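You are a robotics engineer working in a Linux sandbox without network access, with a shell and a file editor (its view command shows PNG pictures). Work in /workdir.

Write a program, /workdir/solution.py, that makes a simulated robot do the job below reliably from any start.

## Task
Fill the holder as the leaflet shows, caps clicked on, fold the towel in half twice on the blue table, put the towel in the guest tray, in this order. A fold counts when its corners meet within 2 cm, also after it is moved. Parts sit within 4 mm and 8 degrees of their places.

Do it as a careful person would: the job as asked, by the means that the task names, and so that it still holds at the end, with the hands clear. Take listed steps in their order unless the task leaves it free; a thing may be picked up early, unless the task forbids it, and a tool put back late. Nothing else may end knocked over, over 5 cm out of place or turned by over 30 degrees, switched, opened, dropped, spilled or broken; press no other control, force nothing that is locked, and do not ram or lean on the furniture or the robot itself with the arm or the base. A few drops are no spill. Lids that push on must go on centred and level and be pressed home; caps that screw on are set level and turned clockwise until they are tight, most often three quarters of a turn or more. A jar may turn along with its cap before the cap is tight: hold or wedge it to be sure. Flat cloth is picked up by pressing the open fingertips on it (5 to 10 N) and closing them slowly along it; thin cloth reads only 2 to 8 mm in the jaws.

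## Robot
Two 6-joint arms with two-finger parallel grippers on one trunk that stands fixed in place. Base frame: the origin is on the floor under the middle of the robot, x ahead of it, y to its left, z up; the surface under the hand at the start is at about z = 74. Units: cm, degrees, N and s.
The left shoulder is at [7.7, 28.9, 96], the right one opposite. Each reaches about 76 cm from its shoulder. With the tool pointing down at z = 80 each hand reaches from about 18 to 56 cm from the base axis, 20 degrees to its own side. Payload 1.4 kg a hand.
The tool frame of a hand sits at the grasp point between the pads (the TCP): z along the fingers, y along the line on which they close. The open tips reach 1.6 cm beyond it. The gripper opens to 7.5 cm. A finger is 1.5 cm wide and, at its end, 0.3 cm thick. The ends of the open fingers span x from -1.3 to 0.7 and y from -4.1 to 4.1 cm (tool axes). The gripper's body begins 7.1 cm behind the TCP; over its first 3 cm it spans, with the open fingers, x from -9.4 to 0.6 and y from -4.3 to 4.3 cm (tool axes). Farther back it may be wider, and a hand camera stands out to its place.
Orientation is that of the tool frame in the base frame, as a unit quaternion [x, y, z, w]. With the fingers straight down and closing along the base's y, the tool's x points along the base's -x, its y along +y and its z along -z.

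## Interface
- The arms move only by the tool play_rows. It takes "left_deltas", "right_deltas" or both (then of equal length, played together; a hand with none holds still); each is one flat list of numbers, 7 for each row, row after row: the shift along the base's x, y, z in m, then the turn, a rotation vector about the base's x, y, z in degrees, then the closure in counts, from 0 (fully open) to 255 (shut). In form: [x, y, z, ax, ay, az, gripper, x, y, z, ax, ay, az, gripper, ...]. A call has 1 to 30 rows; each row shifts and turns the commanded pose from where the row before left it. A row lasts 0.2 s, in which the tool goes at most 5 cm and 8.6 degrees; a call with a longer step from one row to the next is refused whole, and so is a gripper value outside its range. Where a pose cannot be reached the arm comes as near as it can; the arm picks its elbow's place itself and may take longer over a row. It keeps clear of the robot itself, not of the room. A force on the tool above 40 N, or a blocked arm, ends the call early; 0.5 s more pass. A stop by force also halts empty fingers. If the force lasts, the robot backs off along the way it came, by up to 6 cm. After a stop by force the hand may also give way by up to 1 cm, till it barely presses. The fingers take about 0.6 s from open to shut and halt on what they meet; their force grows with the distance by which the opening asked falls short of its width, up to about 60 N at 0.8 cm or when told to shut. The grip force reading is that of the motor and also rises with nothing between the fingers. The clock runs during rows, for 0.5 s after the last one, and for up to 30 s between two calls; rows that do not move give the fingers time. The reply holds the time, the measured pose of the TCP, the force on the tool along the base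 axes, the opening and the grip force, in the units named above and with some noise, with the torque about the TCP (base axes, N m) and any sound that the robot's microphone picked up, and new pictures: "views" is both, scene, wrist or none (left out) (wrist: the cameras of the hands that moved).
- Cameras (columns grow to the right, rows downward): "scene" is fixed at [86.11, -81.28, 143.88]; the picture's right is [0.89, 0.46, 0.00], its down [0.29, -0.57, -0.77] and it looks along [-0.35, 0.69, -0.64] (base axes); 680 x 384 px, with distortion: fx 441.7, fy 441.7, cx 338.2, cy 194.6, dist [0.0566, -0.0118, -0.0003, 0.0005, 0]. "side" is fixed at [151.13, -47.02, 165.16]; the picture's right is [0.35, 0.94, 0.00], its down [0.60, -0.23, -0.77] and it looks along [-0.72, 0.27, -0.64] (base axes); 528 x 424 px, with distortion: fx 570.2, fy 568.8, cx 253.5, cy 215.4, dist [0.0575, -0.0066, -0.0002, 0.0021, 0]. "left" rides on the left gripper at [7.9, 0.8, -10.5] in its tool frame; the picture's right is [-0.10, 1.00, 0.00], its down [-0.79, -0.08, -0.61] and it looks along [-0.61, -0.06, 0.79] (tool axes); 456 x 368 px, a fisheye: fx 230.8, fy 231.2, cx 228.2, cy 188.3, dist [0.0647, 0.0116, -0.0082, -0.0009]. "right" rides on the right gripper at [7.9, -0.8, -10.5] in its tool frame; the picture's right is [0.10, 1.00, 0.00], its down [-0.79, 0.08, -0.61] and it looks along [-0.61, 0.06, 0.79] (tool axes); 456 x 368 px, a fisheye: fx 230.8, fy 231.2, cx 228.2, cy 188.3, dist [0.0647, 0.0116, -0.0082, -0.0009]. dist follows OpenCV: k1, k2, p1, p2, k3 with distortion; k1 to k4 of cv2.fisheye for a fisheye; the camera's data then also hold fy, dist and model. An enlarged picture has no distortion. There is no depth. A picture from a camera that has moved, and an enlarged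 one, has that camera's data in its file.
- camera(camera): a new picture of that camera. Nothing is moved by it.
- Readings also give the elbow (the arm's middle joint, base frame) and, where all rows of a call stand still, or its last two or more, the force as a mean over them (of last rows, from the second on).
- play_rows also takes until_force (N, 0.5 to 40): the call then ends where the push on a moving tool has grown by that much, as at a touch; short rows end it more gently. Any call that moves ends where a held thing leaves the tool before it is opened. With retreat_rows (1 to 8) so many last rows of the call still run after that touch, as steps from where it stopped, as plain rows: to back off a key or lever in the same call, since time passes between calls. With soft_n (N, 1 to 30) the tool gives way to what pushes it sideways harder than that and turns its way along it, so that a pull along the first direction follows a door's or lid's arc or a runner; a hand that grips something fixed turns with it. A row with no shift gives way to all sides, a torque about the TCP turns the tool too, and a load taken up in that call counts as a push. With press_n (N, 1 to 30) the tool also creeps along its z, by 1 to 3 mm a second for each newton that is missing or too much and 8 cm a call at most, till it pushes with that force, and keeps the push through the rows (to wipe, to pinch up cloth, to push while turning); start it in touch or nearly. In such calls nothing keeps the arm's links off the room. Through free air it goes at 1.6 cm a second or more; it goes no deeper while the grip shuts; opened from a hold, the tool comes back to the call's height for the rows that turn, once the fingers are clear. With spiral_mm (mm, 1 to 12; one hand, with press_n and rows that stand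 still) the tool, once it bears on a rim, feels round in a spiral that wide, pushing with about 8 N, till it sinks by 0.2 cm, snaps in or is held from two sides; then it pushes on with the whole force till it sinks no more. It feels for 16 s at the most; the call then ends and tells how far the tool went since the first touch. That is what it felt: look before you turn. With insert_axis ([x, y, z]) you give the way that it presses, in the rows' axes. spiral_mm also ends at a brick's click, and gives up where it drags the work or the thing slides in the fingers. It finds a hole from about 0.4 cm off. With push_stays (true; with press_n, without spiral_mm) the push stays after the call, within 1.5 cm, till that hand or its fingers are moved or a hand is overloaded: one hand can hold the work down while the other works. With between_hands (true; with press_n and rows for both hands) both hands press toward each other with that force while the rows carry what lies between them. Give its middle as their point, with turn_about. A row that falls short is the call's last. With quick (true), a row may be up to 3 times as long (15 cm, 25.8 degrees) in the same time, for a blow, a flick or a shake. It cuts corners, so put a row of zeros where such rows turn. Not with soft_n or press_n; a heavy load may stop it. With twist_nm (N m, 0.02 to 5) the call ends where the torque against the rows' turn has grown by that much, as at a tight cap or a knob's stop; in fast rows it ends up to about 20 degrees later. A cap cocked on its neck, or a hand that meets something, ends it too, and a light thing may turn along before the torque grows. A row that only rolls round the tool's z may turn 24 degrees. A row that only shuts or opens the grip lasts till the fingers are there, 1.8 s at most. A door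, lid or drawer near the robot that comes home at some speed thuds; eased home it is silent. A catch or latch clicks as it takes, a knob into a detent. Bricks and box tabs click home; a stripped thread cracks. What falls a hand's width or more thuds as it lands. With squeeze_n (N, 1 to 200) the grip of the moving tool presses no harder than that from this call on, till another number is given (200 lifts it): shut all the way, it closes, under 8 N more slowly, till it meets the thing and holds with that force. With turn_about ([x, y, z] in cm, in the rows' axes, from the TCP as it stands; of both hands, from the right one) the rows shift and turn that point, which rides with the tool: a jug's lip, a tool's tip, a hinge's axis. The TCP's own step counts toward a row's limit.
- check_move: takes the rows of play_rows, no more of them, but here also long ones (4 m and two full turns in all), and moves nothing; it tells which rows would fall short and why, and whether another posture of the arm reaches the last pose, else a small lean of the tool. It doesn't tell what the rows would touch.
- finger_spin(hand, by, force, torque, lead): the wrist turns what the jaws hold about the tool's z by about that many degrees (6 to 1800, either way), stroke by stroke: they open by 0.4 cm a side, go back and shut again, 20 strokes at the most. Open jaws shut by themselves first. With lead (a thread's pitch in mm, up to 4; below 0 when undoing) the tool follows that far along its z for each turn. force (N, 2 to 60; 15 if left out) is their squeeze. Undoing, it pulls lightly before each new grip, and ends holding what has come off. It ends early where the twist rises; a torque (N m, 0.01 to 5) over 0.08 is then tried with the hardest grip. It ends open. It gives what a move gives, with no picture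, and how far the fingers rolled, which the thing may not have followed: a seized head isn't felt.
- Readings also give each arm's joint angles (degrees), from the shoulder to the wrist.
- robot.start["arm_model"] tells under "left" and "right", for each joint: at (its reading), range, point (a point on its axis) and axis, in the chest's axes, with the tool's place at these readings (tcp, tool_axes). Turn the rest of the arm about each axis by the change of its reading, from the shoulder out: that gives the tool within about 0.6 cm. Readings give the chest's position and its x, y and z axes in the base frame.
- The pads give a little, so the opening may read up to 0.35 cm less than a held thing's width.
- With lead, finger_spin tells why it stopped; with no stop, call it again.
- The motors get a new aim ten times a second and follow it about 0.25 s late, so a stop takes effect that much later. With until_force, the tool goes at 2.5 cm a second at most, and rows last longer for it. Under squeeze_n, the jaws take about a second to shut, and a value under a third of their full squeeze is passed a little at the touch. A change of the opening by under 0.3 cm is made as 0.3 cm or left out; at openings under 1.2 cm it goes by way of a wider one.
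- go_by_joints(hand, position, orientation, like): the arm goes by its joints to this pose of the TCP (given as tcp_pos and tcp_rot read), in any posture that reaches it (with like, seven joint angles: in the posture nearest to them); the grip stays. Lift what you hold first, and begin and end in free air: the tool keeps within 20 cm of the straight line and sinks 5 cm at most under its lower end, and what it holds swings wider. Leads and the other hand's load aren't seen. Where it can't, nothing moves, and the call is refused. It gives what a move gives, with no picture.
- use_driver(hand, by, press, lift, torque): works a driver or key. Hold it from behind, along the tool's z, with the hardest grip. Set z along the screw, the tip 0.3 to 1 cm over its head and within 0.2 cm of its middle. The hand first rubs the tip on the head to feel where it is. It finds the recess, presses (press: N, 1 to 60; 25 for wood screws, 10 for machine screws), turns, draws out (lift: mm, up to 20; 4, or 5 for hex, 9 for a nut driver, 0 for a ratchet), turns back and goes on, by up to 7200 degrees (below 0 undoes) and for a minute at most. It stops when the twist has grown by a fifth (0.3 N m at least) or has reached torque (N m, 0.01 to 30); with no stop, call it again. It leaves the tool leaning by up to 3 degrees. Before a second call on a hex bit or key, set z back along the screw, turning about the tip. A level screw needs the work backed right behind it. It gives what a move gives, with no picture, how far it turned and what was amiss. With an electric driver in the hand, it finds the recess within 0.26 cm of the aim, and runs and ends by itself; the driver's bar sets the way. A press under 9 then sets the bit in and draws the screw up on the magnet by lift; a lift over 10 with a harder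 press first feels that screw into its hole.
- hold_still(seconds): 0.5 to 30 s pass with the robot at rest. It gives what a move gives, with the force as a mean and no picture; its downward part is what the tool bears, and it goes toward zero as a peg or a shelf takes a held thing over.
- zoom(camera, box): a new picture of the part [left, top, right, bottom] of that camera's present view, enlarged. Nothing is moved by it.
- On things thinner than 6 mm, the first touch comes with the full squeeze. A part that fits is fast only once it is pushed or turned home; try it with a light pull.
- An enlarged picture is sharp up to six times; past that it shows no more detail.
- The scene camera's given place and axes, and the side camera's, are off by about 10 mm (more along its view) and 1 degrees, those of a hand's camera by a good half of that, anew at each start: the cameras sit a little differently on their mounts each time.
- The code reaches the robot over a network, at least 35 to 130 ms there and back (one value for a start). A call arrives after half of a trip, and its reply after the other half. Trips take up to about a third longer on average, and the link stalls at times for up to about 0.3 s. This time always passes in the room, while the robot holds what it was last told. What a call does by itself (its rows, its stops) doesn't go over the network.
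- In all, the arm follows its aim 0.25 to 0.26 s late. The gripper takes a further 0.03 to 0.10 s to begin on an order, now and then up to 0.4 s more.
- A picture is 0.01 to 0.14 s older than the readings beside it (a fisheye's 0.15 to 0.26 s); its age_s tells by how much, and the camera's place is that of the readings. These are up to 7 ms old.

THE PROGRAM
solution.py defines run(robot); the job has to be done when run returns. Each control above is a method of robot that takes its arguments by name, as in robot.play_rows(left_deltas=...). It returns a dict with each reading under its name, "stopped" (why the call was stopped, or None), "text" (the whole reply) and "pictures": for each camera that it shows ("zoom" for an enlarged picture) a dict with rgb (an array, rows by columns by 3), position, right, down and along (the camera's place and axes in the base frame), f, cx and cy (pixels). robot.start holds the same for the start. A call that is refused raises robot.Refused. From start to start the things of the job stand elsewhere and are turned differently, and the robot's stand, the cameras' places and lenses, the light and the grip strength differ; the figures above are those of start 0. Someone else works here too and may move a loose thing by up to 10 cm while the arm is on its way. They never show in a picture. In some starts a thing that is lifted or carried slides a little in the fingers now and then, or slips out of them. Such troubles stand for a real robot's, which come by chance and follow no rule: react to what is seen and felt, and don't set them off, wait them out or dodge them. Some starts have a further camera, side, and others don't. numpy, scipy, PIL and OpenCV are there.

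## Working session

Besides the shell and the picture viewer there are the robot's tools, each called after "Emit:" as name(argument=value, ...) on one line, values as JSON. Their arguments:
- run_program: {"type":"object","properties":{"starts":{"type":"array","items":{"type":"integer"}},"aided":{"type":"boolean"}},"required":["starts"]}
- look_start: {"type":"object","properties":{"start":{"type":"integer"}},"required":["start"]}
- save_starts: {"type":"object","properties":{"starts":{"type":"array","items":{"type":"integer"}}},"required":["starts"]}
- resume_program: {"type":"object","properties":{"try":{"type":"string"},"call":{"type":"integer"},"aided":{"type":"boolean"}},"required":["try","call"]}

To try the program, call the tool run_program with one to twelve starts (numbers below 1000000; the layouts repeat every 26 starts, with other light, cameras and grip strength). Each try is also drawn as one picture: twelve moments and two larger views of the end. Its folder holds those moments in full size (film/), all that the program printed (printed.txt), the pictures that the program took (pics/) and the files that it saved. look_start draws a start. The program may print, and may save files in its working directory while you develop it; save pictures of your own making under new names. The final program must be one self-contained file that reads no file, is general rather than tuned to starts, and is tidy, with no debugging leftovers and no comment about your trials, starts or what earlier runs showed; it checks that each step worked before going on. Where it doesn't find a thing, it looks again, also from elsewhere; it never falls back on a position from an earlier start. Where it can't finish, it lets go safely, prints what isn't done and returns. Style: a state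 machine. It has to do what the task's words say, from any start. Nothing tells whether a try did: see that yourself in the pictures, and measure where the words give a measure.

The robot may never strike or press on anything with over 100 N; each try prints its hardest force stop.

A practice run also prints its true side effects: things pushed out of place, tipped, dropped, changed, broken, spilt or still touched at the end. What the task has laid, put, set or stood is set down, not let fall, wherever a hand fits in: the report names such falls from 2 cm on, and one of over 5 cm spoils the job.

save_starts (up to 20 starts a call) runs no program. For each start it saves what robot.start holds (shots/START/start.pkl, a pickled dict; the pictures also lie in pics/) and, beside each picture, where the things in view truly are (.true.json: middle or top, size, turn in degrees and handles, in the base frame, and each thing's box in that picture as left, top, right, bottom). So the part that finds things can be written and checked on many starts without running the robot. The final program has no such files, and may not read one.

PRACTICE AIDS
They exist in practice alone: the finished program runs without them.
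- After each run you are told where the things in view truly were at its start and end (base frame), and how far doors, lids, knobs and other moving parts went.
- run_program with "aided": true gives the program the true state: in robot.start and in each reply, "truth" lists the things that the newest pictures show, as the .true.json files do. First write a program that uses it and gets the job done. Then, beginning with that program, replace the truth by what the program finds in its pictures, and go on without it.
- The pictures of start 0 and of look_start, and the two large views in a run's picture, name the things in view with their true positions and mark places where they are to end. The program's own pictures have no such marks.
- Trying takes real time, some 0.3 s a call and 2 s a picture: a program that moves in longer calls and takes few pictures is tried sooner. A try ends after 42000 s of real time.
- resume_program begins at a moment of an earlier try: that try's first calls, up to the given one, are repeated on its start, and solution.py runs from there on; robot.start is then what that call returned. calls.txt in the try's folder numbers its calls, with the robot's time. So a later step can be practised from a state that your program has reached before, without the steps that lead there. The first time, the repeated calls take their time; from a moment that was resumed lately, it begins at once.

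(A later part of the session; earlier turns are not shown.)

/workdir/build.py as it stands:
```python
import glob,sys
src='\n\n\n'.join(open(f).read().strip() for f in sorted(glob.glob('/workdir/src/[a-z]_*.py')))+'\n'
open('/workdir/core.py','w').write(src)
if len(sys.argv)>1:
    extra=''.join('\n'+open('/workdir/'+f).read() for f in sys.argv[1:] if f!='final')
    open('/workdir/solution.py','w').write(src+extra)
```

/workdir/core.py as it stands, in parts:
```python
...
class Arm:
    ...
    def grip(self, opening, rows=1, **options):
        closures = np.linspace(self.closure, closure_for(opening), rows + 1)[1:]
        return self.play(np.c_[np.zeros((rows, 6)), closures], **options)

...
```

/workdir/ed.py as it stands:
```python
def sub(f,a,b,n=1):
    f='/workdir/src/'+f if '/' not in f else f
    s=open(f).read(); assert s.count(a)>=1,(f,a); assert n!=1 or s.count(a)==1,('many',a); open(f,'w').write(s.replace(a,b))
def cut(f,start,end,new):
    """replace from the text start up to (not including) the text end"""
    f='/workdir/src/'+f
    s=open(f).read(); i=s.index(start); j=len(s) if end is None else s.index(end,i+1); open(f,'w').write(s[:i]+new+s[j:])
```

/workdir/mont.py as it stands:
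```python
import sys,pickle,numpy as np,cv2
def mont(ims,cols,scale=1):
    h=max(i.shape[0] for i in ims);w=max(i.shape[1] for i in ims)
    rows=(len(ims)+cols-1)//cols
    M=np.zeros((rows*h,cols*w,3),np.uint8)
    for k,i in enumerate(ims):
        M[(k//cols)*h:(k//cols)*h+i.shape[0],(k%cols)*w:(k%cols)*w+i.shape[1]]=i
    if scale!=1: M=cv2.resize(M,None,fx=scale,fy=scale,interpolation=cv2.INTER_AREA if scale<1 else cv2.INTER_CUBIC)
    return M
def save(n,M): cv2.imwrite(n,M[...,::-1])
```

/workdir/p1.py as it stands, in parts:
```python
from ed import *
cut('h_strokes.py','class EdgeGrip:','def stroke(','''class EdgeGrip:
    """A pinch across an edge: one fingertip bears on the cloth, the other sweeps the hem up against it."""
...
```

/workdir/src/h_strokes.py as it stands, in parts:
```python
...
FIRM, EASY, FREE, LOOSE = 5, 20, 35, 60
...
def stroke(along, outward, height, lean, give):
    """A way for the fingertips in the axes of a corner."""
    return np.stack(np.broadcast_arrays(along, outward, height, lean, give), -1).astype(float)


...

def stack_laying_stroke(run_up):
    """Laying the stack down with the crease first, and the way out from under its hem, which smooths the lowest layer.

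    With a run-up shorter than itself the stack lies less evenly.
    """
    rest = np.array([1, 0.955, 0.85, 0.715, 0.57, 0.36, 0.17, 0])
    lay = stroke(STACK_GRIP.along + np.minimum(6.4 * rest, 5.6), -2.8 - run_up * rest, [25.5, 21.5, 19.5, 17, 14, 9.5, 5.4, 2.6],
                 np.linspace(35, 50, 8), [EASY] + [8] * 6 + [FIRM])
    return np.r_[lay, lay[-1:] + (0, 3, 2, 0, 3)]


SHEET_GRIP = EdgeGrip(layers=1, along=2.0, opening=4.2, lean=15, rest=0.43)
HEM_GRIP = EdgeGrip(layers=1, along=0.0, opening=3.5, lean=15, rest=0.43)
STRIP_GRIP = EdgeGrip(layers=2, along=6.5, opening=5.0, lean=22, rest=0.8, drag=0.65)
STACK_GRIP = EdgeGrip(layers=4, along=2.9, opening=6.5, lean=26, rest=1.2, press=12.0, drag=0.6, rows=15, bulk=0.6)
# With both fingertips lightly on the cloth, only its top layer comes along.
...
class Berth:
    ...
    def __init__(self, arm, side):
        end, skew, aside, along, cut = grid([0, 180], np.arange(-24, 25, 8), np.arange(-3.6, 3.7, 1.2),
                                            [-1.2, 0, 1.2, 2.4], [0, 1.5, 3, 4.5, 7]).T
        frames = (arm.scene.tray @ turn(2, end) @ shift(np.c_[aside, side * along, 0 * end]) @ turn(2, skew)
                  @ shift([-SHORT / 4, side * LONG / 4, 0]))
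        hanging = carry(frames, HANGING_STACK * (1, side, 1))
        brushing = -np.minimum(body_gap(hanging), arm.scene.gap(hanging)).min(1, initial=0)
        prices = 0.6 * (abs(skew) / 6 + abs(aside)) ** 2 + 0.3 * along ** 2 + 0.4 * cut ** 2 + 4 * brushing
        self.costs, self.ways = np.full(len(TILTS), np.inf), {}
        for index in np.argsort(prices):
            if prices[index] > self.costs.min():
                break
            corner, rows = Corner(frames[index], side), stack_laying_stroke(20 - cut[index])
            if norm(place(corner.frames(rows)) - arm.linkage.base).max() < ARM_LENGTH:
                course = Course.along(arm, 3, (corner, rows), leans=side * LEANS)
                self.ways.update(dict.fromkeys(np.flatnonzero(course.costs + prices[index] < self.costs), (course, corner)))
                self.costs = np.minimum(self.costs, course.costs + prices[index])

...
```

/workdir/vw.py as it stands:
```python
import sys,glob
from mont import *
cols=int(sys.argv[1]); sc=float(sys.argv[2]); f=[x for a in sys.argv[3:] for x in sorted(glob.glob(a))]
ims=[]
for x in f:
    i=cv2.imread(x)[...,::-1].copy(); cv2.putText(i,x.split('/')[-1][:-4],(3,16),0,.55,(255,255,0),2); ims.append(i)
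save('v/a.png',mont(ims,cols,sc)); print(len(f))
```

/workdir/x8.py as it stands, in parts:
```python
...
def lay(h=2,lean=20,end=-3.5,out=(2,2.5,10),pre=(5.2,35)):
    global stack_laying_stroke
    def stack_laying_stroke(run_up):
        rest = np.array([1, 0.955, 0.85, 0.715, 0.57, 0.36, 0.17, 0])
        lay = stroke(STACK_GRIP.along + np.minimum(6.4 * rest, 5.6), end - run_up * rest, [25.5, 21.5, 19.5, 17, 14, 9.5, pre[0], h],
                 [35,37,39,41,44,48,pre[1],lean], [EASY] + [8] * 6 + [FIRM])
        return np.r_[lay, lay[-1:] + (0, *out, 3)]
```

Emit:
resume_program(try="114_start276", call=902, aided=true)

```text
start 276: the program ran to its end; ended at 1856 s after 26 calls; force stops 0; side effects: none; picture: runs/133_start276/film.png
truly, at the start (base frame, cm): mini shampoo bottle middle [36.3, -7.2, 77.6], turned 46.0 degrees; mini hair oil bottle middle [21.5, 8.5, 77.6], turned 44.0 degrees; mini body wash bottle middle [27.3, 11.8, 77.6], turned -112.0 degrees; mini lotion bottle middle [49.8, 18.4, 77.6], turned -54.0 degrees; talc shaker middle [50.9, 29.9, 77.3], turned 132.0 degrees; bottle cap middle [42.7, 35.5, 74.8], turned 35.0 degrees; bottle cap middle [31.3, 40.8, 74.8], turned 17.0 degrees; bottle cap middle [30.2, 0.8, 74.8], turned -6.0 degrees; bottle cap middle [50.4, 7.9, 74.8], turned -76.0 degrees; towel middle [57.3, -15.8, 76.4], its own corners [[51.0, -8.3, 74.3], [56.1, -20.8, 74.3], [56.6, -24.3, 78.3], [57.0, -3.5, 74.5]], 23% lying open; blue table top [64.3, 4.9, 74.0], turned -45.0 degrees; tray top [76.8, -30.0, 74.5], turned -45.0 degrees; bottle holder middle [63.3, 3.9, 75.2], turned -45.0 degrees
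truly, at the end (base frame, cm): mini shampoo bottle middle [55.3, 11.9, 78.4], turned 77.0 degrees; mini hair oil bottle middle [59.3, 7.8, 78.4], turned 150.0 degrees; mini body wash bottle middle [63.1, 3.9, 78.4], turned -36.0 degrees; mini lotion bottle middle [67.1, 0.0, 78.4], turned -66.0 degrees; talc shaker middle [71.3, -4.0, 78.1], turned 106.0 degrees; bottle cap middle [67.1, 0.0, 81.9], turned 1.0 degrees; bottle cap middle [59.3, 7.8, 81.9], turned -44.0 degrees; bottle cap middle [63.1, 3.9, 81.9], turned 20.0 degrees; bottle cap middle [55.3, 11.9, 81.9], turned -129.0 degrees; towel middle [74.0, -29.6, 75.9], its own corners [[63.5, -33.2, 74.8], [63.8, -33.1, 76.7], [63.5, -34.2, 75.8], [63.1, -33.8, 75.2]], 25% lying open; blue table top [64.3, 4.9, 74.0], turned -45.0 degrees; tray top [76.8, -30.0, 74.5], turned -45.0 degrees
276 code='grip(along=1.5,drag=0.25);lay()'
0 1.4/1.4 a [0. 0. 0.3] bcd [-0.4 0.1 0.9] [0.4 0.1 1.5] [-0.1 -1.3 2.1]
right gap 1.07
p 1.1/1.0 a [0.3 -1.5 0.4] bcd [-0.3 0.4 1. ] [0.2 1. 1.9] [-0.5 1. 3.3] nip [1.6 -1.8 0.3] lean 36
tilt 35.0
l 0.6/0.5 a [0.9 -3.6 3. ] bcd [-0.6 0.2 3.5] [-0.1 0.5 4.4] [-0.3 0.4 5.7] nip [2. -4.4 2.8] lean 23
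F 1.1/1.0 a [0.6 -0.4 0.8] bcd [0.2 0.7 1.2] [0.7 0.7 1.8] [0.1 -0.3 2.7]
```

Emit:
resume_program(try="114_start276", call=902, aided=true)

```text
start 276: the program ran to its end; ended at 1852 s after 26 calls; force stops 0; side effects: none; picture: runs/134_start276/film.png
truly, at the start (base frame, cm): mini shampoo bottle middle [36.3, -7.2, 77.6], turned 46.0 degrees; mini hair oil bottle middle [21.5, 8.5, 77.6], turned 44.0 degrees; mini body wash bottle middle [27.3, 11.8, 77.6], turned -112.0 degrees; mini lotion bottle middle [49.8, 18.4, 77.6], turned -54.0 degrees; talc shaker middle [50.9, 29.9, 77.3], turned 132.0 degrees; bottle cap middle [42.7, 35.5, 74.8], turned 35.0 degrees; bottle cap middle [31.3, 40.8, 74.8], turned 17.0 degrees; bottle cap middle [30.2, 0.8, 74.8], turned -6.0 degrees; bottle cap middle [50.4, 7.9, 74.8], turned -76.0 degrees; towel middle [57.3, -15.8, 76.4], its own corners [[51.0, -8.3, 74.3], [56.1, -20.8, 74.3], [56.6, -24.3, 78.3], [57.0, -3.5, 74.5]], 23% lying open; blue table top [64.3, 4.9, 74.0], turned -45.0 degrees; tray top [76.8, -30.0, 74.5], turned -45.0 degrees; bottle holder middle [63.3, 3.9, 75.2], turned -45.0 degrees
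truly, at the end (base frame, cm): mini shampoo bottle middle [55.3, 11.9, 78.4], turned 77.0 degrees; mini hair oil bottle middle [59.3, 7.8, 78.4], turned 150.0 degrees; mini body wash bottle middle [63.1, 3.9, 78.4], turned -36.0 degrees; mini lotion bottle middle [67.1, 0.0, 78.4], turned -66.0 degrees; talc shaker middle [71.3, -4.0, 78.1], turned 106.0 degrees; bottle cap middle [67.1, 0.0, 81.9], turned 1.0 degrees; bottle cap middle [59.3, 7.8, 81.9], turned -44.0 degrees; bottle cap middle [63.1, 3.9, 81.9], turned 20.0 degrees; bottle cap middle [55.3, 11.9, 81.9], turned -129.0 degrees; towel middle [73.6, -29.8, 75.9], its own corners [[63.1, -33.1, 74.8], [63.2, -33.0, 76.6], [63.0, -34.1, 75.8], [62.6, -33.7, 75.2]], 25% lying open; blue table top [64.3, 4.9, 74.0], turned -45.0 degrees; tray top [76.8, -30.0, 74.5], turned -45.0 degrees
276 code='grip(along=2.9,drag=0.25);lay()'
0 1.4/1.4 a [0. 0. 0.3] bcd [-0.4 0.1 0.9] [0.4 0.1 1.5] [-0.1 -1.3 2.1]
right gap 1.1
p 1.2/0.9 a [0.4 -1.2 0.4] bcd [-0.2 0.9 1. ] [0.3 0.9 2. ] [0.3 1.2 3.8] nip [3.1 -1.8 0.3] lean 36
tilt 35.0
l 0.4/0.5 a [1.4 -2.8 1.8] bcd [-0.4 0.1 2.8] [-0.5 -0.2 4.6] [-0.1 -0.2 6.3] nip [3.2 -4.4 2.7] lean 22
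F 1.1/1.0 a [0.3 -0.2 0.8] bcd [0.1 0.8 1.2] [0.6 0.8 1.8] [0. -0.1 2.6]
```

Emit:
resume_program(try="114_start276", call=902, aided=true)

```text
start 276: the program ran to its end; ended at 1854 s after 26 calls; force stops 0; side effects: none; picture: runs/135_start276/film.png
truly, at the start (base frame, cm): mini shampoo bottle middle [36.3, -7.2, 77.6], turned 46.0 degrees; mini hair oil bottle middle [21.5, 8.5, 77.6], turned 44.0 degrees; mini body wash bottle middle [27.3, 11.8, 77.6], turned -112.0 degrees; mini lotion bottle middle [49.8, 18.4, 77.6], turned -54.0 degrees; talc shaker middle [50.9, 29.9, 77.3], turned 132.0 degrees; bottle cap middle [42.7, 35.5, 74.8], turned 35.0 degrees; bottle cap middle [31.3, 40.8, 74.8], turned 17.0 degrees; bottle cap middle [30.2, 0.8, 74.8], turned -6.0 degrees; bottle cap middle [50.4, 7.9, 74.8], turned -76.0 degrees; towel middle [57.3, -15.8, 76.4], its own corners [[51.0, -8.3, 74.3], [56.1, -20.8, 74.3], [56.6, -24.3, 78.3], [57.0, -3.5, 74.5]], 23% lying open; blue table top [64.3, 4.9, 74.0], turned -45.0 degrees; tray top [76.8, -30.0, 74.5], turned -45.0 degrees; bottle holder middle [63.3, 3.9, 75.2], turned -45.0 degrees
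truly, at the end (base frame, cm): mini shampoo bottle middle [55.3, 11.9, 78.4], turned 77.0 degrees; mini hair oil bottle middle [59.3, 7.8, 78.4], turned 150.0 degrees; mini body wash bottle middle [63.1, 3.9, 78.4], turned -36.0 degrees; mini lotion bottle middle [67.1, 0.0, 78.4], turned -66.0 degrees; talc shaker middle [71.3, -4.0, 78.1], turned 106.0 degrees; bottle cap middle [67.1, 0.0, 81.9], turned 1.0 degrees; bottle cap middle [59.3, 7.8, 81.9], turned -44.0 degrees; bottle cap middle [63.1, 3.9, 81.9], turned 20.0 degrees; bottle cap middle [55.3, 11.9, 81.9], turned -129.0 degrees; towel middle [73.9, -31.4, 76.3], its own corners [[64.2, -33.6, 74.8], [63.5, -33.2, 77.1], [63.1, -34.1, 76.1], [63.1, -32.9, 75.4]], 24% lying open; blue table top [64.3, 4.9, 74.0], turned -45.0 degrees; tray top [76.8, -30.0, 74.5], turned -45.0 degrees
276 code='grip(along=3.7,drag=0.25);lay()'
0 1.4/1.4 a [0. 0. 0.3] bcd [-0.4 0.1 0.9] [0.4 0.1 1.5] [-0.1 -1.3 2.1]
right gap 1.1
p 0.9/0.6 a [1.1 -0.5 0.3] bcd [-0.2 0.9 1.1] [-0.1 0.6 2.1] [-0.5 0.4 3.9] nip [3.9 -1.9 0.3] lean 36
tilt 35.0
l 1.6/1.9 a [2.8 -2.1 2.3] bcd [-1. -0.1 3.3] [-1.6 -1.1 4.5] [-1.2 -1. 6.8] nip [4.4 -4.7 3.2] lean 23
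F 1.3/1.2 a [1.4 -0.6 0.8] bcd [-1.3 0.3 1.4] [-0.4 1.1 2.1] [-0.8 0.2 3.1]
```

```bash
cd /workdir; python vw.py 2 0.9 'runs/13[2-5]_start276/z*free*'
```

```text
4
```

View /workdir/v/a.png

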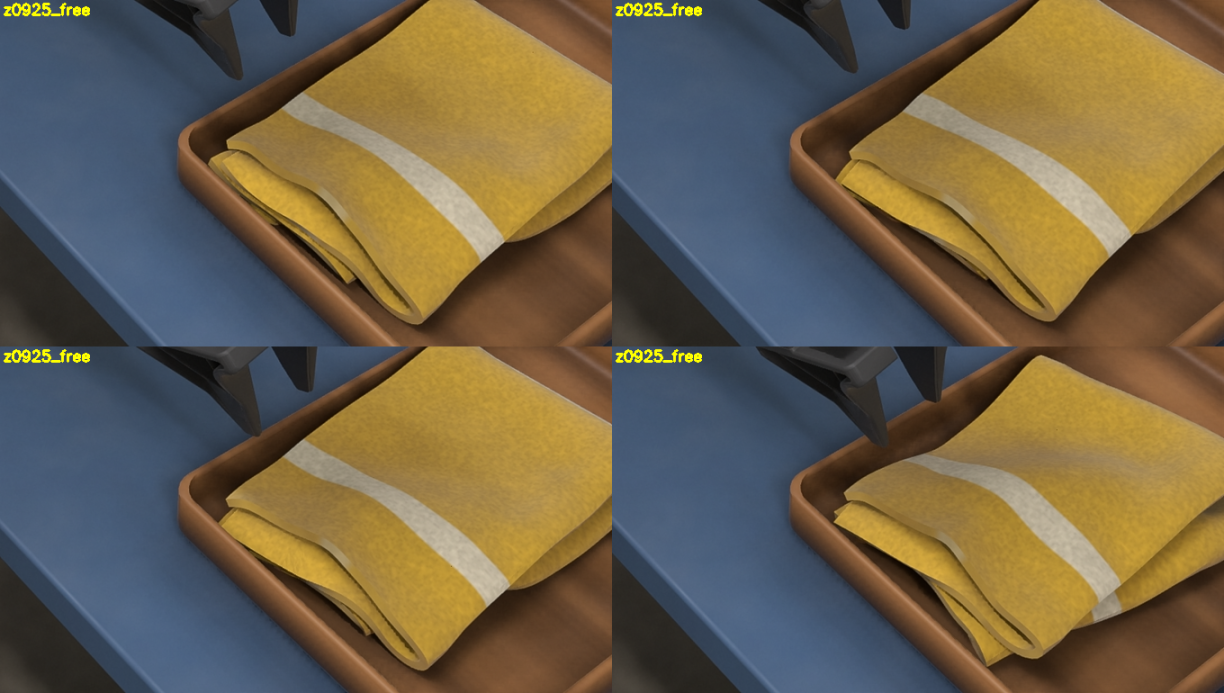

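```bash
cd /workdir && for r in runs/083_* runs/08[89]_* runs/09[0-2]_*; do cat $r/printed.txt | sed 's/  */ /g; s/\[ /[/g' | cut -c1-150; done; cat > variants.txt <<'E'
258 code='grip(along=2.9,drag=0.25);lay(end=-3)'
258 code='grip(along=2.0,drag=0.25);lay(end=-3)'
E
```

```text
222 
closed row 8 (left hand): the force on the tool passed its limit at 43 0.73 53.4 [-1.5, 0.8, 4.4] moved [2.1 2.8 2.5 2.2]
closed 0.73 52.8 [0.6, 1.8, 4.5] moved [0. 0. 0. 0.]
far end moved 2.2
2 stow worst 1.8 b,c,d [0. -0.1 0.9] [-0.4 -0.2 2.3] [-0.4 -1.7 2.4]
closed 1.19 56.8 [-2.2, -3.8, 14.7] moved [1.8 0.8 1.4 2.5]
3 worst 1.4 b,c,d [0.4 1.1 0.8] [-0. 1.4 2. ] [-0.4 0.1 2.6]
222 a=dict(drag=.7),b=dict(drag=.7)
mid [-2.9, 1.7, 11.2] off [1.1 -0.3 0.9 -0.2 -1.4 -0. ]
closed 0.79 50.5 [-1.7, 2.4, 11.3] moved [2.5 2.8 2.6 2.6]
far end moved 2.6
2 stow worst 1.2 b,c,d [0.1 -0.1 0.9] [0.5 0.2 2.3] [0.4 -1.1 2.5]
mid row 14 (right hand): the held thing left the tool; the commanded [0.8, 0.1, 1.4] off [0. 0. 0. 0. 0. 0.]
closed 1.06 56.1 [0.6, 0.0, 1.2] moved [0.7 0.9 2.5 1. ]
3 worst 1.3 b,c,d [0. 1.1 1. ] [0.7 2.2 1.3] [0.2 1.2 2.9]
222 a=dict(drag=1),b=dict(drag=1)
mid [-0.5, -0.6, 6.1] off [1.4 -0.8 0.9 0.9 -1. -0.3]
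closed 0.76 54.3 [-0.3, 0.1, 7.8] moved [2.2 2.8 2.6 2.4]
far end moved 2.4
2 stow worst 1.2 b,c,d [0.1 -0.1 0.9] [0.3 0.3 2.2] [0.2 -0.9 2.5]
mid row 14 (right hand): the held thing left the tool; the commanded [-0.8, 0.0, 0.3] off [0. 0. 0. 0. 0. 0.]
closed 1.06 55.8 [-0.6, 0.2, 1.7] moved [1. 1.3 3.2 0.7]
3 worst 1.0 b,c,d [0.2 0.9 1. ] [0.6 1.8 1.6] [0.3 0.9 3. ]
222 a=dict(floor=.1,press=3),b=dict(floor=.1,press=6)
mid [-2.5, 4.2, 10.1] off [0.4 0.2 0.4 0.1 -0.5 0.2]
closed 0.73 53.0 [-0.5, 1.8, 6.4] moved [0.9 1.6 1.7 1. ]
far end moved 1.0
2 stow worst 1.5 b,c,d [0.1 -0.1 0.9] [0.1 -0. 2.4] [0.3 -1.5 2.5]
mid row 14 (right hand): the held thing left the tool; the commanded [0.0, -0.6, 1.0] off [0. 0. 0. 0. 0. 0.]
closed 1.09 58.9 [-0.4, 0.4, 1.4] moved [2.3 1.7 0.9 3. ]
3 worst 1.2 b,c,d [-0.3 1.1 1. ] [0.3 1.8 1.7] [0.2 0.8 2.9]
222 a=dict(drag=.7),b=dict(drag=.7)
closed 0.76 54.9 [-1.9, 2.2, 8.6] moved [2.9 3.2 3. 3. ]
far end moved 2.9
2 stow worst 1.3 b,c,d [0.1 -0.1 0.9] [0. 0.1 2.2] [0.1 -1.1 2.5]
closed 1.12 58.7 [-0.5, -0.6, 13.3] moved [0.4 0.8 2.9 0.5]
3 worst 1.3 b,c,d [-0.2 1. 1.1] [0. 1.9 1.8] [-0.3 0.7 2.9]
222 a=dict(drag=.6,floor=-.1),b=dict(drag=.55)
closed 0.73 59.0 [-1.4, 1.5, 8.0] moved [2.4 2.8 2.6 2.6]
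far end moved 2.6
2 stow worst 1.4 b,c,d [0. 0. 0.9] [0. 0.1 2.3] [0. -1.3 2.5]
closed 1.12 58.3 [-0.9, -1.1, 14.4] moved [0.6 0.4 2.4 1.3]
3 worst 1.3 b,c,d [0. 1.2 1. ] [0.4 1.8 1.7] [0.1 0.6 2.8]
```

Emit:
resume_program(try="093_start258", call=446, aided=true)

```text
start 258: the program ran to its end; ended at 818 s after 25 calls; force stops 0; side effects: none; picture: runs/136_start258/film.png
truly, at the start (base frame, cm): mini shampoo bottle middle [36.0, 27.1, 77.6], turned -161.0 degrees; mini hair oil bottle middle [55.2, 32.0, 77.6], turned 50.0 degrees; mini body wash bottle middle [47.2, 36.0, 77.6], turned -162.0 degrees; mini lotion bottle middle [24.9, 16.7, 77.6], turned 35.0 degrees; talc shaker middle [39.7, 17.7, 77.3], turned 35.0 degrees; bottle cap middle [28.6, 31.1, 74.8], turned 89.0 degrees; bottle cap middle [39.4, 36.9, 74.8], turned 35.0 degrees; bottle cap middle [33.8, 20.6, 74.8], turned -89.0 degrees; towel middle [34.3, 1.2, 76.4], its own corners [[33.6, 10.9, 74.3], [30.6, -2.7, 74.3], [28.6, -3.2, 76.9], [39.6, 12.1, 74.8]], 23% lying open; blue table top [49.0, -2.0, 74.0], turned -90.0 degrees; tray top [35.8, -34.6, 74.5], turned -117.0 degrees; bottle holder middle [47.5, -2.0, 75.2], turned -90.0 degrees; guest tray middle [35.8, -34.6, 75.4], turned -117.0 degrees
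truly, at the end (base frame, cm): mini shampoo bottle middle [47.4, 9.3, 78.4], turned 118.0 degrees; mini hair oil bottle middle [47.5, 3.7, 78.4], turned -14.0 degrees; mini body wash bottle middle [47.4, -1.9, 78.4], turned 121.0 degrees; mini lotion bottle middle [47.5, -7.7, 78.4], turned 23.0 degrees; talc shaker middle [47.6, -13.1, 78.1], turned 78.0 degrees; bottle cap middle [47.5, 3.7, 81.9], turned 159.0 degrees; bottle cap middle [47.4, -1.9, 81.9], turned -14.0 degrees; bottle cap middle [47.4, 9.3, 81.9], turned 151.0 degrees; bottle cap middle [47.5, -7.7, 81.9], turned -113.0 degrees; towel middle [36.1, -34.6, 75.6], its own corners [[31.4, -25.1, 76.6], [30.6, -24.5, 74.8], [30.1, -24.7, 75.5], [29.9, -24.8, 76.0]], 26% lying open; blue table top [49.0, -2.0, 74.0], turned -90.0 degrees; tray top [35.8, -34.6, 74.5], turned -117.0 degrees; guest tray middle [35.8, -34.6, 75.4], turned -117.0 degrees
258 code='grip(along=2.9,drag=0.25);lay(end=-3)'
0 1.7/1.4 a [0. 0. 0.3] bcd [-0.1 -0.2 1.2] [0.1 0.1 1.9] [-0. -1.6 2.2]
right gap 1.17
p 1.5/1.2 a [1.1 -0.3 0.3] bcd [-0.2 0.7 1.3] [-0.1 1. 2.1] [-0.7 -0.4 3.5] nip [2.4 -1.6 0.1] lean 36
tilt -10.0
l 2.2/2.1 a [-0. -2.7 2.5] bcd [-0.4 -0. 4.1] [0.3 -0.1 5.1] [-0.5 -2.1 5.6] nip [2.9 -4.5 2.6] lean 13
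F 1.5/1.4 a [-1. -0.5 0.8] bcd [0.4 0.3 1.5] [0.6 0.5 2. ] [0.2 -1. 2.6]
```

Emit:
resume_program(try="093_start258", call=446, aided=true)

```text
start 258: the program ran to its end; ended at 819 s after 25 calls; force stops 0; side effects: none; picture: runs/137_start258/film.png
truly, at the start (base frame, cm): mini shampoo bottle middle [36.0, 27.1, 77.6], turned -161.0 degrees; mini hair oil bottle middle [55.2, 32.0, 77.6], turned 50.0 degrees; mini body wash bottle middle [47.2, 36.0, 77.6], turned -162.0 degrees; mini lotion bottle middle [24.9, 16.7, 77.6], turned 35.0 degrees; talc shaker middle [39.7, 17.7, 77.3], turned 35.0 degrees; bottle cap middle [28.6, 31.1, 74.8], turned 89.0 degrees; bottle cap middle [39.4, 36.9, 74.8], turned 35.0 degrees; bottle cap middle [33.8, 20.6, 74.8], turned -89.0 degrees; towel middle [34.3, 1.2, 76.4], its own corners [[33.6, 10.9, 74.3], [30.6, -2.7, 74.3], [28.6, -3.2, 76.9], [39.6, 12.1, 74.8]], 23% lying open; blue table top [49.0, -2.0, 74.0], turned -90.0 degrees; tray top [35.8, -34.6, 74.5], turned -117.0 degrees; bottle holder middle [47.5, -2.0, 75.2], turned -90.0 degrees; guest tray middle [35.8, -34.6, 75.4], turned -117.0 degrees
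truly, at the end (base frame, cm): mini shampoo bottle middle [47.4, 9.3, 78.4], turned 118.0 degrees; mini hair oil bottle middle [47.5, 3.7, 78.4], turned -14.0 degrees; mini body wash bottle middle [47.4, -1.9, 78.4], turned 121.0 degrees; mini lotion bottle middle [47.5, -7.7, 78.4], turned 23.0 degrees; talc shaker middle [47.6, -13.1, 78.1], turned 78.0 degrees; bottle cap middle [47.5, 3.7, 81.9], turned 159.0 degrees; bottle cap middle [47.4, -1.9, 81.9], turned -14.0 degrees; bottle cap middle [47.4, 9.3, 81.9], turned 151.0 degrees; bottle cap middle [47.5, -7.7, 81.9], turned -113.0 degrees; towel middle [36.1, -34.2, 75.6], its own corners [[30.8, -24.8, 76.7], [30.2, -24.5, 74.8], [29.5, -24.7, 75.5], [29.3, -24.8, 76.1]], 26% lying open; blue table top [49.0, -2.0, 74.0], turned -90.0 degrees; tray top [35.8, -34.6, 74.5], turned -117.0 degrees; guest tray middle [35.8, -34.6, 75.4], turned -117.0 degrees
258 code='grip(along=2.0,drag=0.25);lay(end=-3)'
0 1.7/1.4 a [0. 0. 0.3] bcd [-0.1 -0.2 1.2] [0.1 0.1 1.9] [-0. -1.6 2.2]
right gap 1.17
p 1.3/1.6 a [0.3 -1.6 0.5] bcd [0.1 0.9 1.2] [0.3 1.6 2. ] [-0.1 0.4 3.6] nip [1.3 -1.9 0.1] lean 37
tilt -10.0
l 1.9/1.6 a [-0.5 -3.9 2.1] bcd [0. 0.4 3.7] [0.6 0.7 4.6] [0.3 -1.2 5.5] nip [2. -4.5 2.5] lean 13
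F 1.5/1.3 a [-0.8 -0.1 0.8] bcd [0.5 0.5 1.5] [0.7 0.7 2.1] [-0. -0.7 2.7]
```

```bash
cd /workdir && python - <<'E'
from ed import *
cut('h_strokes.py','def stack_laying_stroke','SHEET_GRIP = ','''def stack_laying_stroke(run_up):
    """Laying the stack down with the crease first, and the way out. With a run-up shorter than itself it lies less smoothly."""
    rest = np.array([1, 0.955, 0.85, 0.715, 0.57, 0.36, 0.17, 0])
    lay = stroke(STACK_GRIP.along + np.minimum(6.4 * rest, 5.6), -3.2 - run_up * rest, [25.5, 21.5, 19.5, 17, 14, 9.5, 5.2, 2],
                 [35, 37, 39, 41, 43, 43, 35, 22], [EASY] + [8] * 6 + [FIRM])
    return np.r_[lay, lay[-1:] + (0, 2, 2.5, 10, 3)]


''')
sub('h_strokes.py','along=2.9, opening=6.5, lean=26, rest=1.2, press=12.0, drag=0.6,','along=2.7, opening=6.5, lean=26, rest=1.2, press=12.0, drag=0.25,')
sub('h_strokes.py','[-1.2, 0, 1.2, 2.4], [0, 1.5, 3, 4.5, 7]','[-1.2, 0, 1, 2], [0, 1.5, 3, 4.5, 7]')
sub('h_strokes.py','stack_laying_stroke(20 - cut[index])','stack_laying_stroke(19.5 - cut[index])')
E
grep -n "stack_laying_stroke" -A12 src/h_strokes.py | head -30; ./mjall > mj_new.txt; sed 's/.*flip//' mj_new.txt | cat -n | cut -c1-200
```

```text
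64:def stack_laying_stroke(run_up):
65-    """Laying the stack down with the crease first, and the way out. With a run-up shorter than itself it lies less smoothly."""
66-    rest = np.array([1, 0.955, 0.85, 0.715, 0.57, 0.36, 0.17, 0])
67-    lay = stroke(STACK_GRIP.along + np.minimum(6.4 * rest, 5.6), -3.2 - run_up * rest, [25.5, 21.5, 19.5, 17, 14, 9.5, 5.2, 2],
68-                 [35, 37, 39, 41, 43, 43, 35, 22], [EASY] + [8] * 6 + [FIRM])
69-    return np.r_[lay, lay[-1:] + (0, 2, 2.5, 10, 3)]
70-
71-
72-SHEET_GRIP = EdgeGrip(layers=1, along=2.0, opening=4.2, lean=15, rest=0.43)
73-HEM_GRIP = EdgeGrip(layers=1, along=0.0, opening=3.5, lean=15, rest=0.43)
74-STRIP_GRIP = EdgeGrip(layers=2, along=6.5, opening=5.0, lean=22, rest=0.8, drag=0.65)
75-STACK_GRIP = EdgeGrip(layers=4, along=2.7, opening=6.5, lean=26, rest=1.2, press=12.0, drag=0.25, rows=15, bulk=0.6)
76-# With both fingertips lightly on the cloth, only its top layer comes along.
--
186:            corner, rows = Corner(frames[index], side), stack_laying_stroke(19.5 - cut[index])
187-            if norm(place(corner.frames(rows)) - arm.linkage.base).max() < ARM_LENGTH:
188-                course = Course.along(arm, 3, (corner, rows), leans=side * LEANS)
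189-                self.ways.update(dict.fromkeys(np.flatnonzero(course.costs + prices[index] < self.costs), (course, corner)))
190-                self.costs = np.minimum(self.costs, course.costs + prices[index])
191-
192-    def plan(self, stance):
193-        """The hand's poses in the stance nearest to this one, and where the stack's corners will lie."""
194-        if not self.ways:
195-            raise Trouble('the tray is out of reach')
196-        stance = np.argmin(self.costs + abs(TILTS - TILTS[stance]))
197-        course, corner = self.ways[stance]
198-        return course.poses(stance), corner
     1	 [inf, 1.4] r 7.3 35.0 berth [-0.5 -1. ] 0 room 56.8 leans [71, 73, 75, 65, 55, 43, 35, 22, 32] 19s
     2	 [1.2, inf] l 14.8 50.0 berth [-1.7 -1. ] 0 room 34.5 leans [83, 73, 75, 65, 67, 55, 35, 12, 22] r 2.3 12.5 berth [0.7 0. ] 0 room 35.9 leans [35, 37, 39, 41, 43, 43, 35, 22, 22] 31s
     3	 [1.1, inf] l 3.0 12.5 berth [0.7 0. ] 0 room 38.6 leans [59, 61, 63, 53, 43, 43, 35, 22, 32] r 5.8 35.0 berth [-0.7 -1.2] 180 room 12.9 leans [15, 27, 19, 21, 23, 23, 15, 12, 12] 17s
     4	 [1.5, inf] r 2.9 5.0 berth [0.7 0. ] 0 room 38.2 leans [35, 37, 39, 41, 43, 43, 35, 22, 32] 17s
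     5	 [1.2, inf] l 4.5 35.0 berth [0.7 0. ] 0 room 53.2 leans [59, 73, 63, 53, 43, 43, 35, 22, 32] r 14.8 27.5 berth [-0.5 -2. ] 0 room 50.9 leans [83, 85, 75, 65, 55, 55, 47, 34, 32] 21s
     6	 [1.2, inf] r 2.3 12.5 berth [0.7 0. ] 0 room 40.8 leans [35, 37, 39, 41, 43, 43, 35, 22, 32] 15s
     7	 [1.2, inf] r 2.4 12.5 berth [0.7 0. ] 0 room 44.1 leans [47, 37, 39, 41, 43, 43, 35, 22, 32] 20s
     8	 [1.3, inf] r 14.3 35.0 berth [-0.5 -2. ] 0 room 57.9 leans [83, 85, 75, 65, 55, 43, 35, 22, 32] 22s
     9	 [1.8, inf] l 4.8 35.0 berth [0.7 0. ] 0 room 4.7 leans [71, 61, 63, 53, 43, 43, 15, 12, 12] r 13.8 5.0 berth [-0.6  2.3] 156 room -0.0 leans [35, 37, 39, 41, 43, 43, 25, 34, 32] 33s
    10	 [1.3, inf] l 15.9 50.0 berth [-1.7 -1. ] 0 room 38.1 leans [83, 85, 75, 65, 55, 43, 35, 12, 32] r 2.4 12.5 berth [0.7 0. ] 0 room 40.0 leans [35, 37, 39, 41, 43, 43, 35, 22, 32] 31s
    11	 [1.2, inf] r 2.4 12.5 berth [0.7 0. ] 0 room 41.2 leans [47, 37, 39, 41, 43, 43, 35, 22, 32] 21s
    12	 [inf, 1.8] r 7.6 35.0 berth [ 0.7 -1. ] 0 room 58.3 leans [83, 85, 75, 65, 55, 43, 35, 22, 32] 21s
    13	 [1.2, inf] r 3.3 12.5 berth [1.9 0. ] 0 room 48.8 leans [47, 49, 39, 41, 43, 43, 35, 22, 32] 14s
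    14	 [1.2, inf] r 2.3 12.5 berth [0.7 0. ] 0 room 37.2 leans [35, 37, 39, 41, 43, 43, 35, 22, 32] 21s
    15	 [1.5, inf] r 7.0 35.0 berth [ 0.7 -1. ] 0 room 59.4 leans [83, 73, 75, 65, 55, 43, 35, 22, 32] 21s
    16	 [inf, 1.8] r 5.9 35.0 berth [ 0.7 -1. ] 0 room 56.2 leans [83, 73, 75, 65, 55, 43, 35, 12, 32] 18s
    17	 [inf, 1.4] r 9.4 35.0 berth [-0.5 -2. ] 0 room 60.8 leans [83, 85, 75, 65, 55, 43, 35, 22, 32] 21s
    18	 [inf, 1.4] r 5.7 35.0 berth [ 0.7 -0. ] 0 room 53.5 leans [59, 73, 63, 53, 55, 55, 35, 22, 32] 14s
    19	 [1.1, inf] l 7.2 12.5 berth [ 0.7 -1. ] 0 room 24.2 leans [83, 85, 75, 65, 55, 43, 35, 22, 22] r 3.9 5.0 berth [-0.7  0. ] 180 room 4.4 leans [15, 17, 19, 21, 23, 23, 25, 22, 22] 17s
    20	 [1.2, inf] r 2.4 12.5 berth [0.7 0. ] 0 room 32.3 leans [35, 37, 39, 41, 43, 43, 25, 22, 22] 24s
    21	 [1.2, inf] r 2.5 12.5 berth [0.7 0. ] 0 room 48.7 leans [47, 49, 39, 41, 43, 43, 35, 22, 32] 21s
    22	 [1.2, inf] r 2.3 12.5 berth [0.7 0. ] 0 room 37.5 leans [35, 37, 39, 41, 43, 43, 35, 22, 32] 18s
    23	 [1.2, inf] r 3.1 -2.5 berth [0.7 0. ] 0 room 37.7 leans [35, 37, 39, 41, 43, 43, 35, 22, 32] 29s
    24	 [1.2, inf] r 3.1 5.0 berth [0.7 0. ] 0 room 44.8 leans [47, 37, 39, 41, 43, 43, 35, 12, 44] 18s
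    25	 [1.2, inf] r 3.6 -10.0 berth [ 0.7 -0. ] 0 room 24.6 leans [35, 37, 39, 41, 43, 33, 25, 12, 12] 20s
    26	 [1.1, inf] r 3.3 -2.5 berth [0.7 0. ] 0 room 32.1 leans [35, 37, 39, 41, 43, 43, 35, 12, 22] 15s
```

```bash
cd /workdir && python build.py final && python lint.py; wc -l solution.py; rm -rf src_138; cp -r src src_138; cp solution.py solution_138.py; ls FILM 2>/dev/null; df -h . | tail -1
```

```text
unused []
long [] 46
3146 solution.py
/dev/vda        252G   52G   30G  64% /
```

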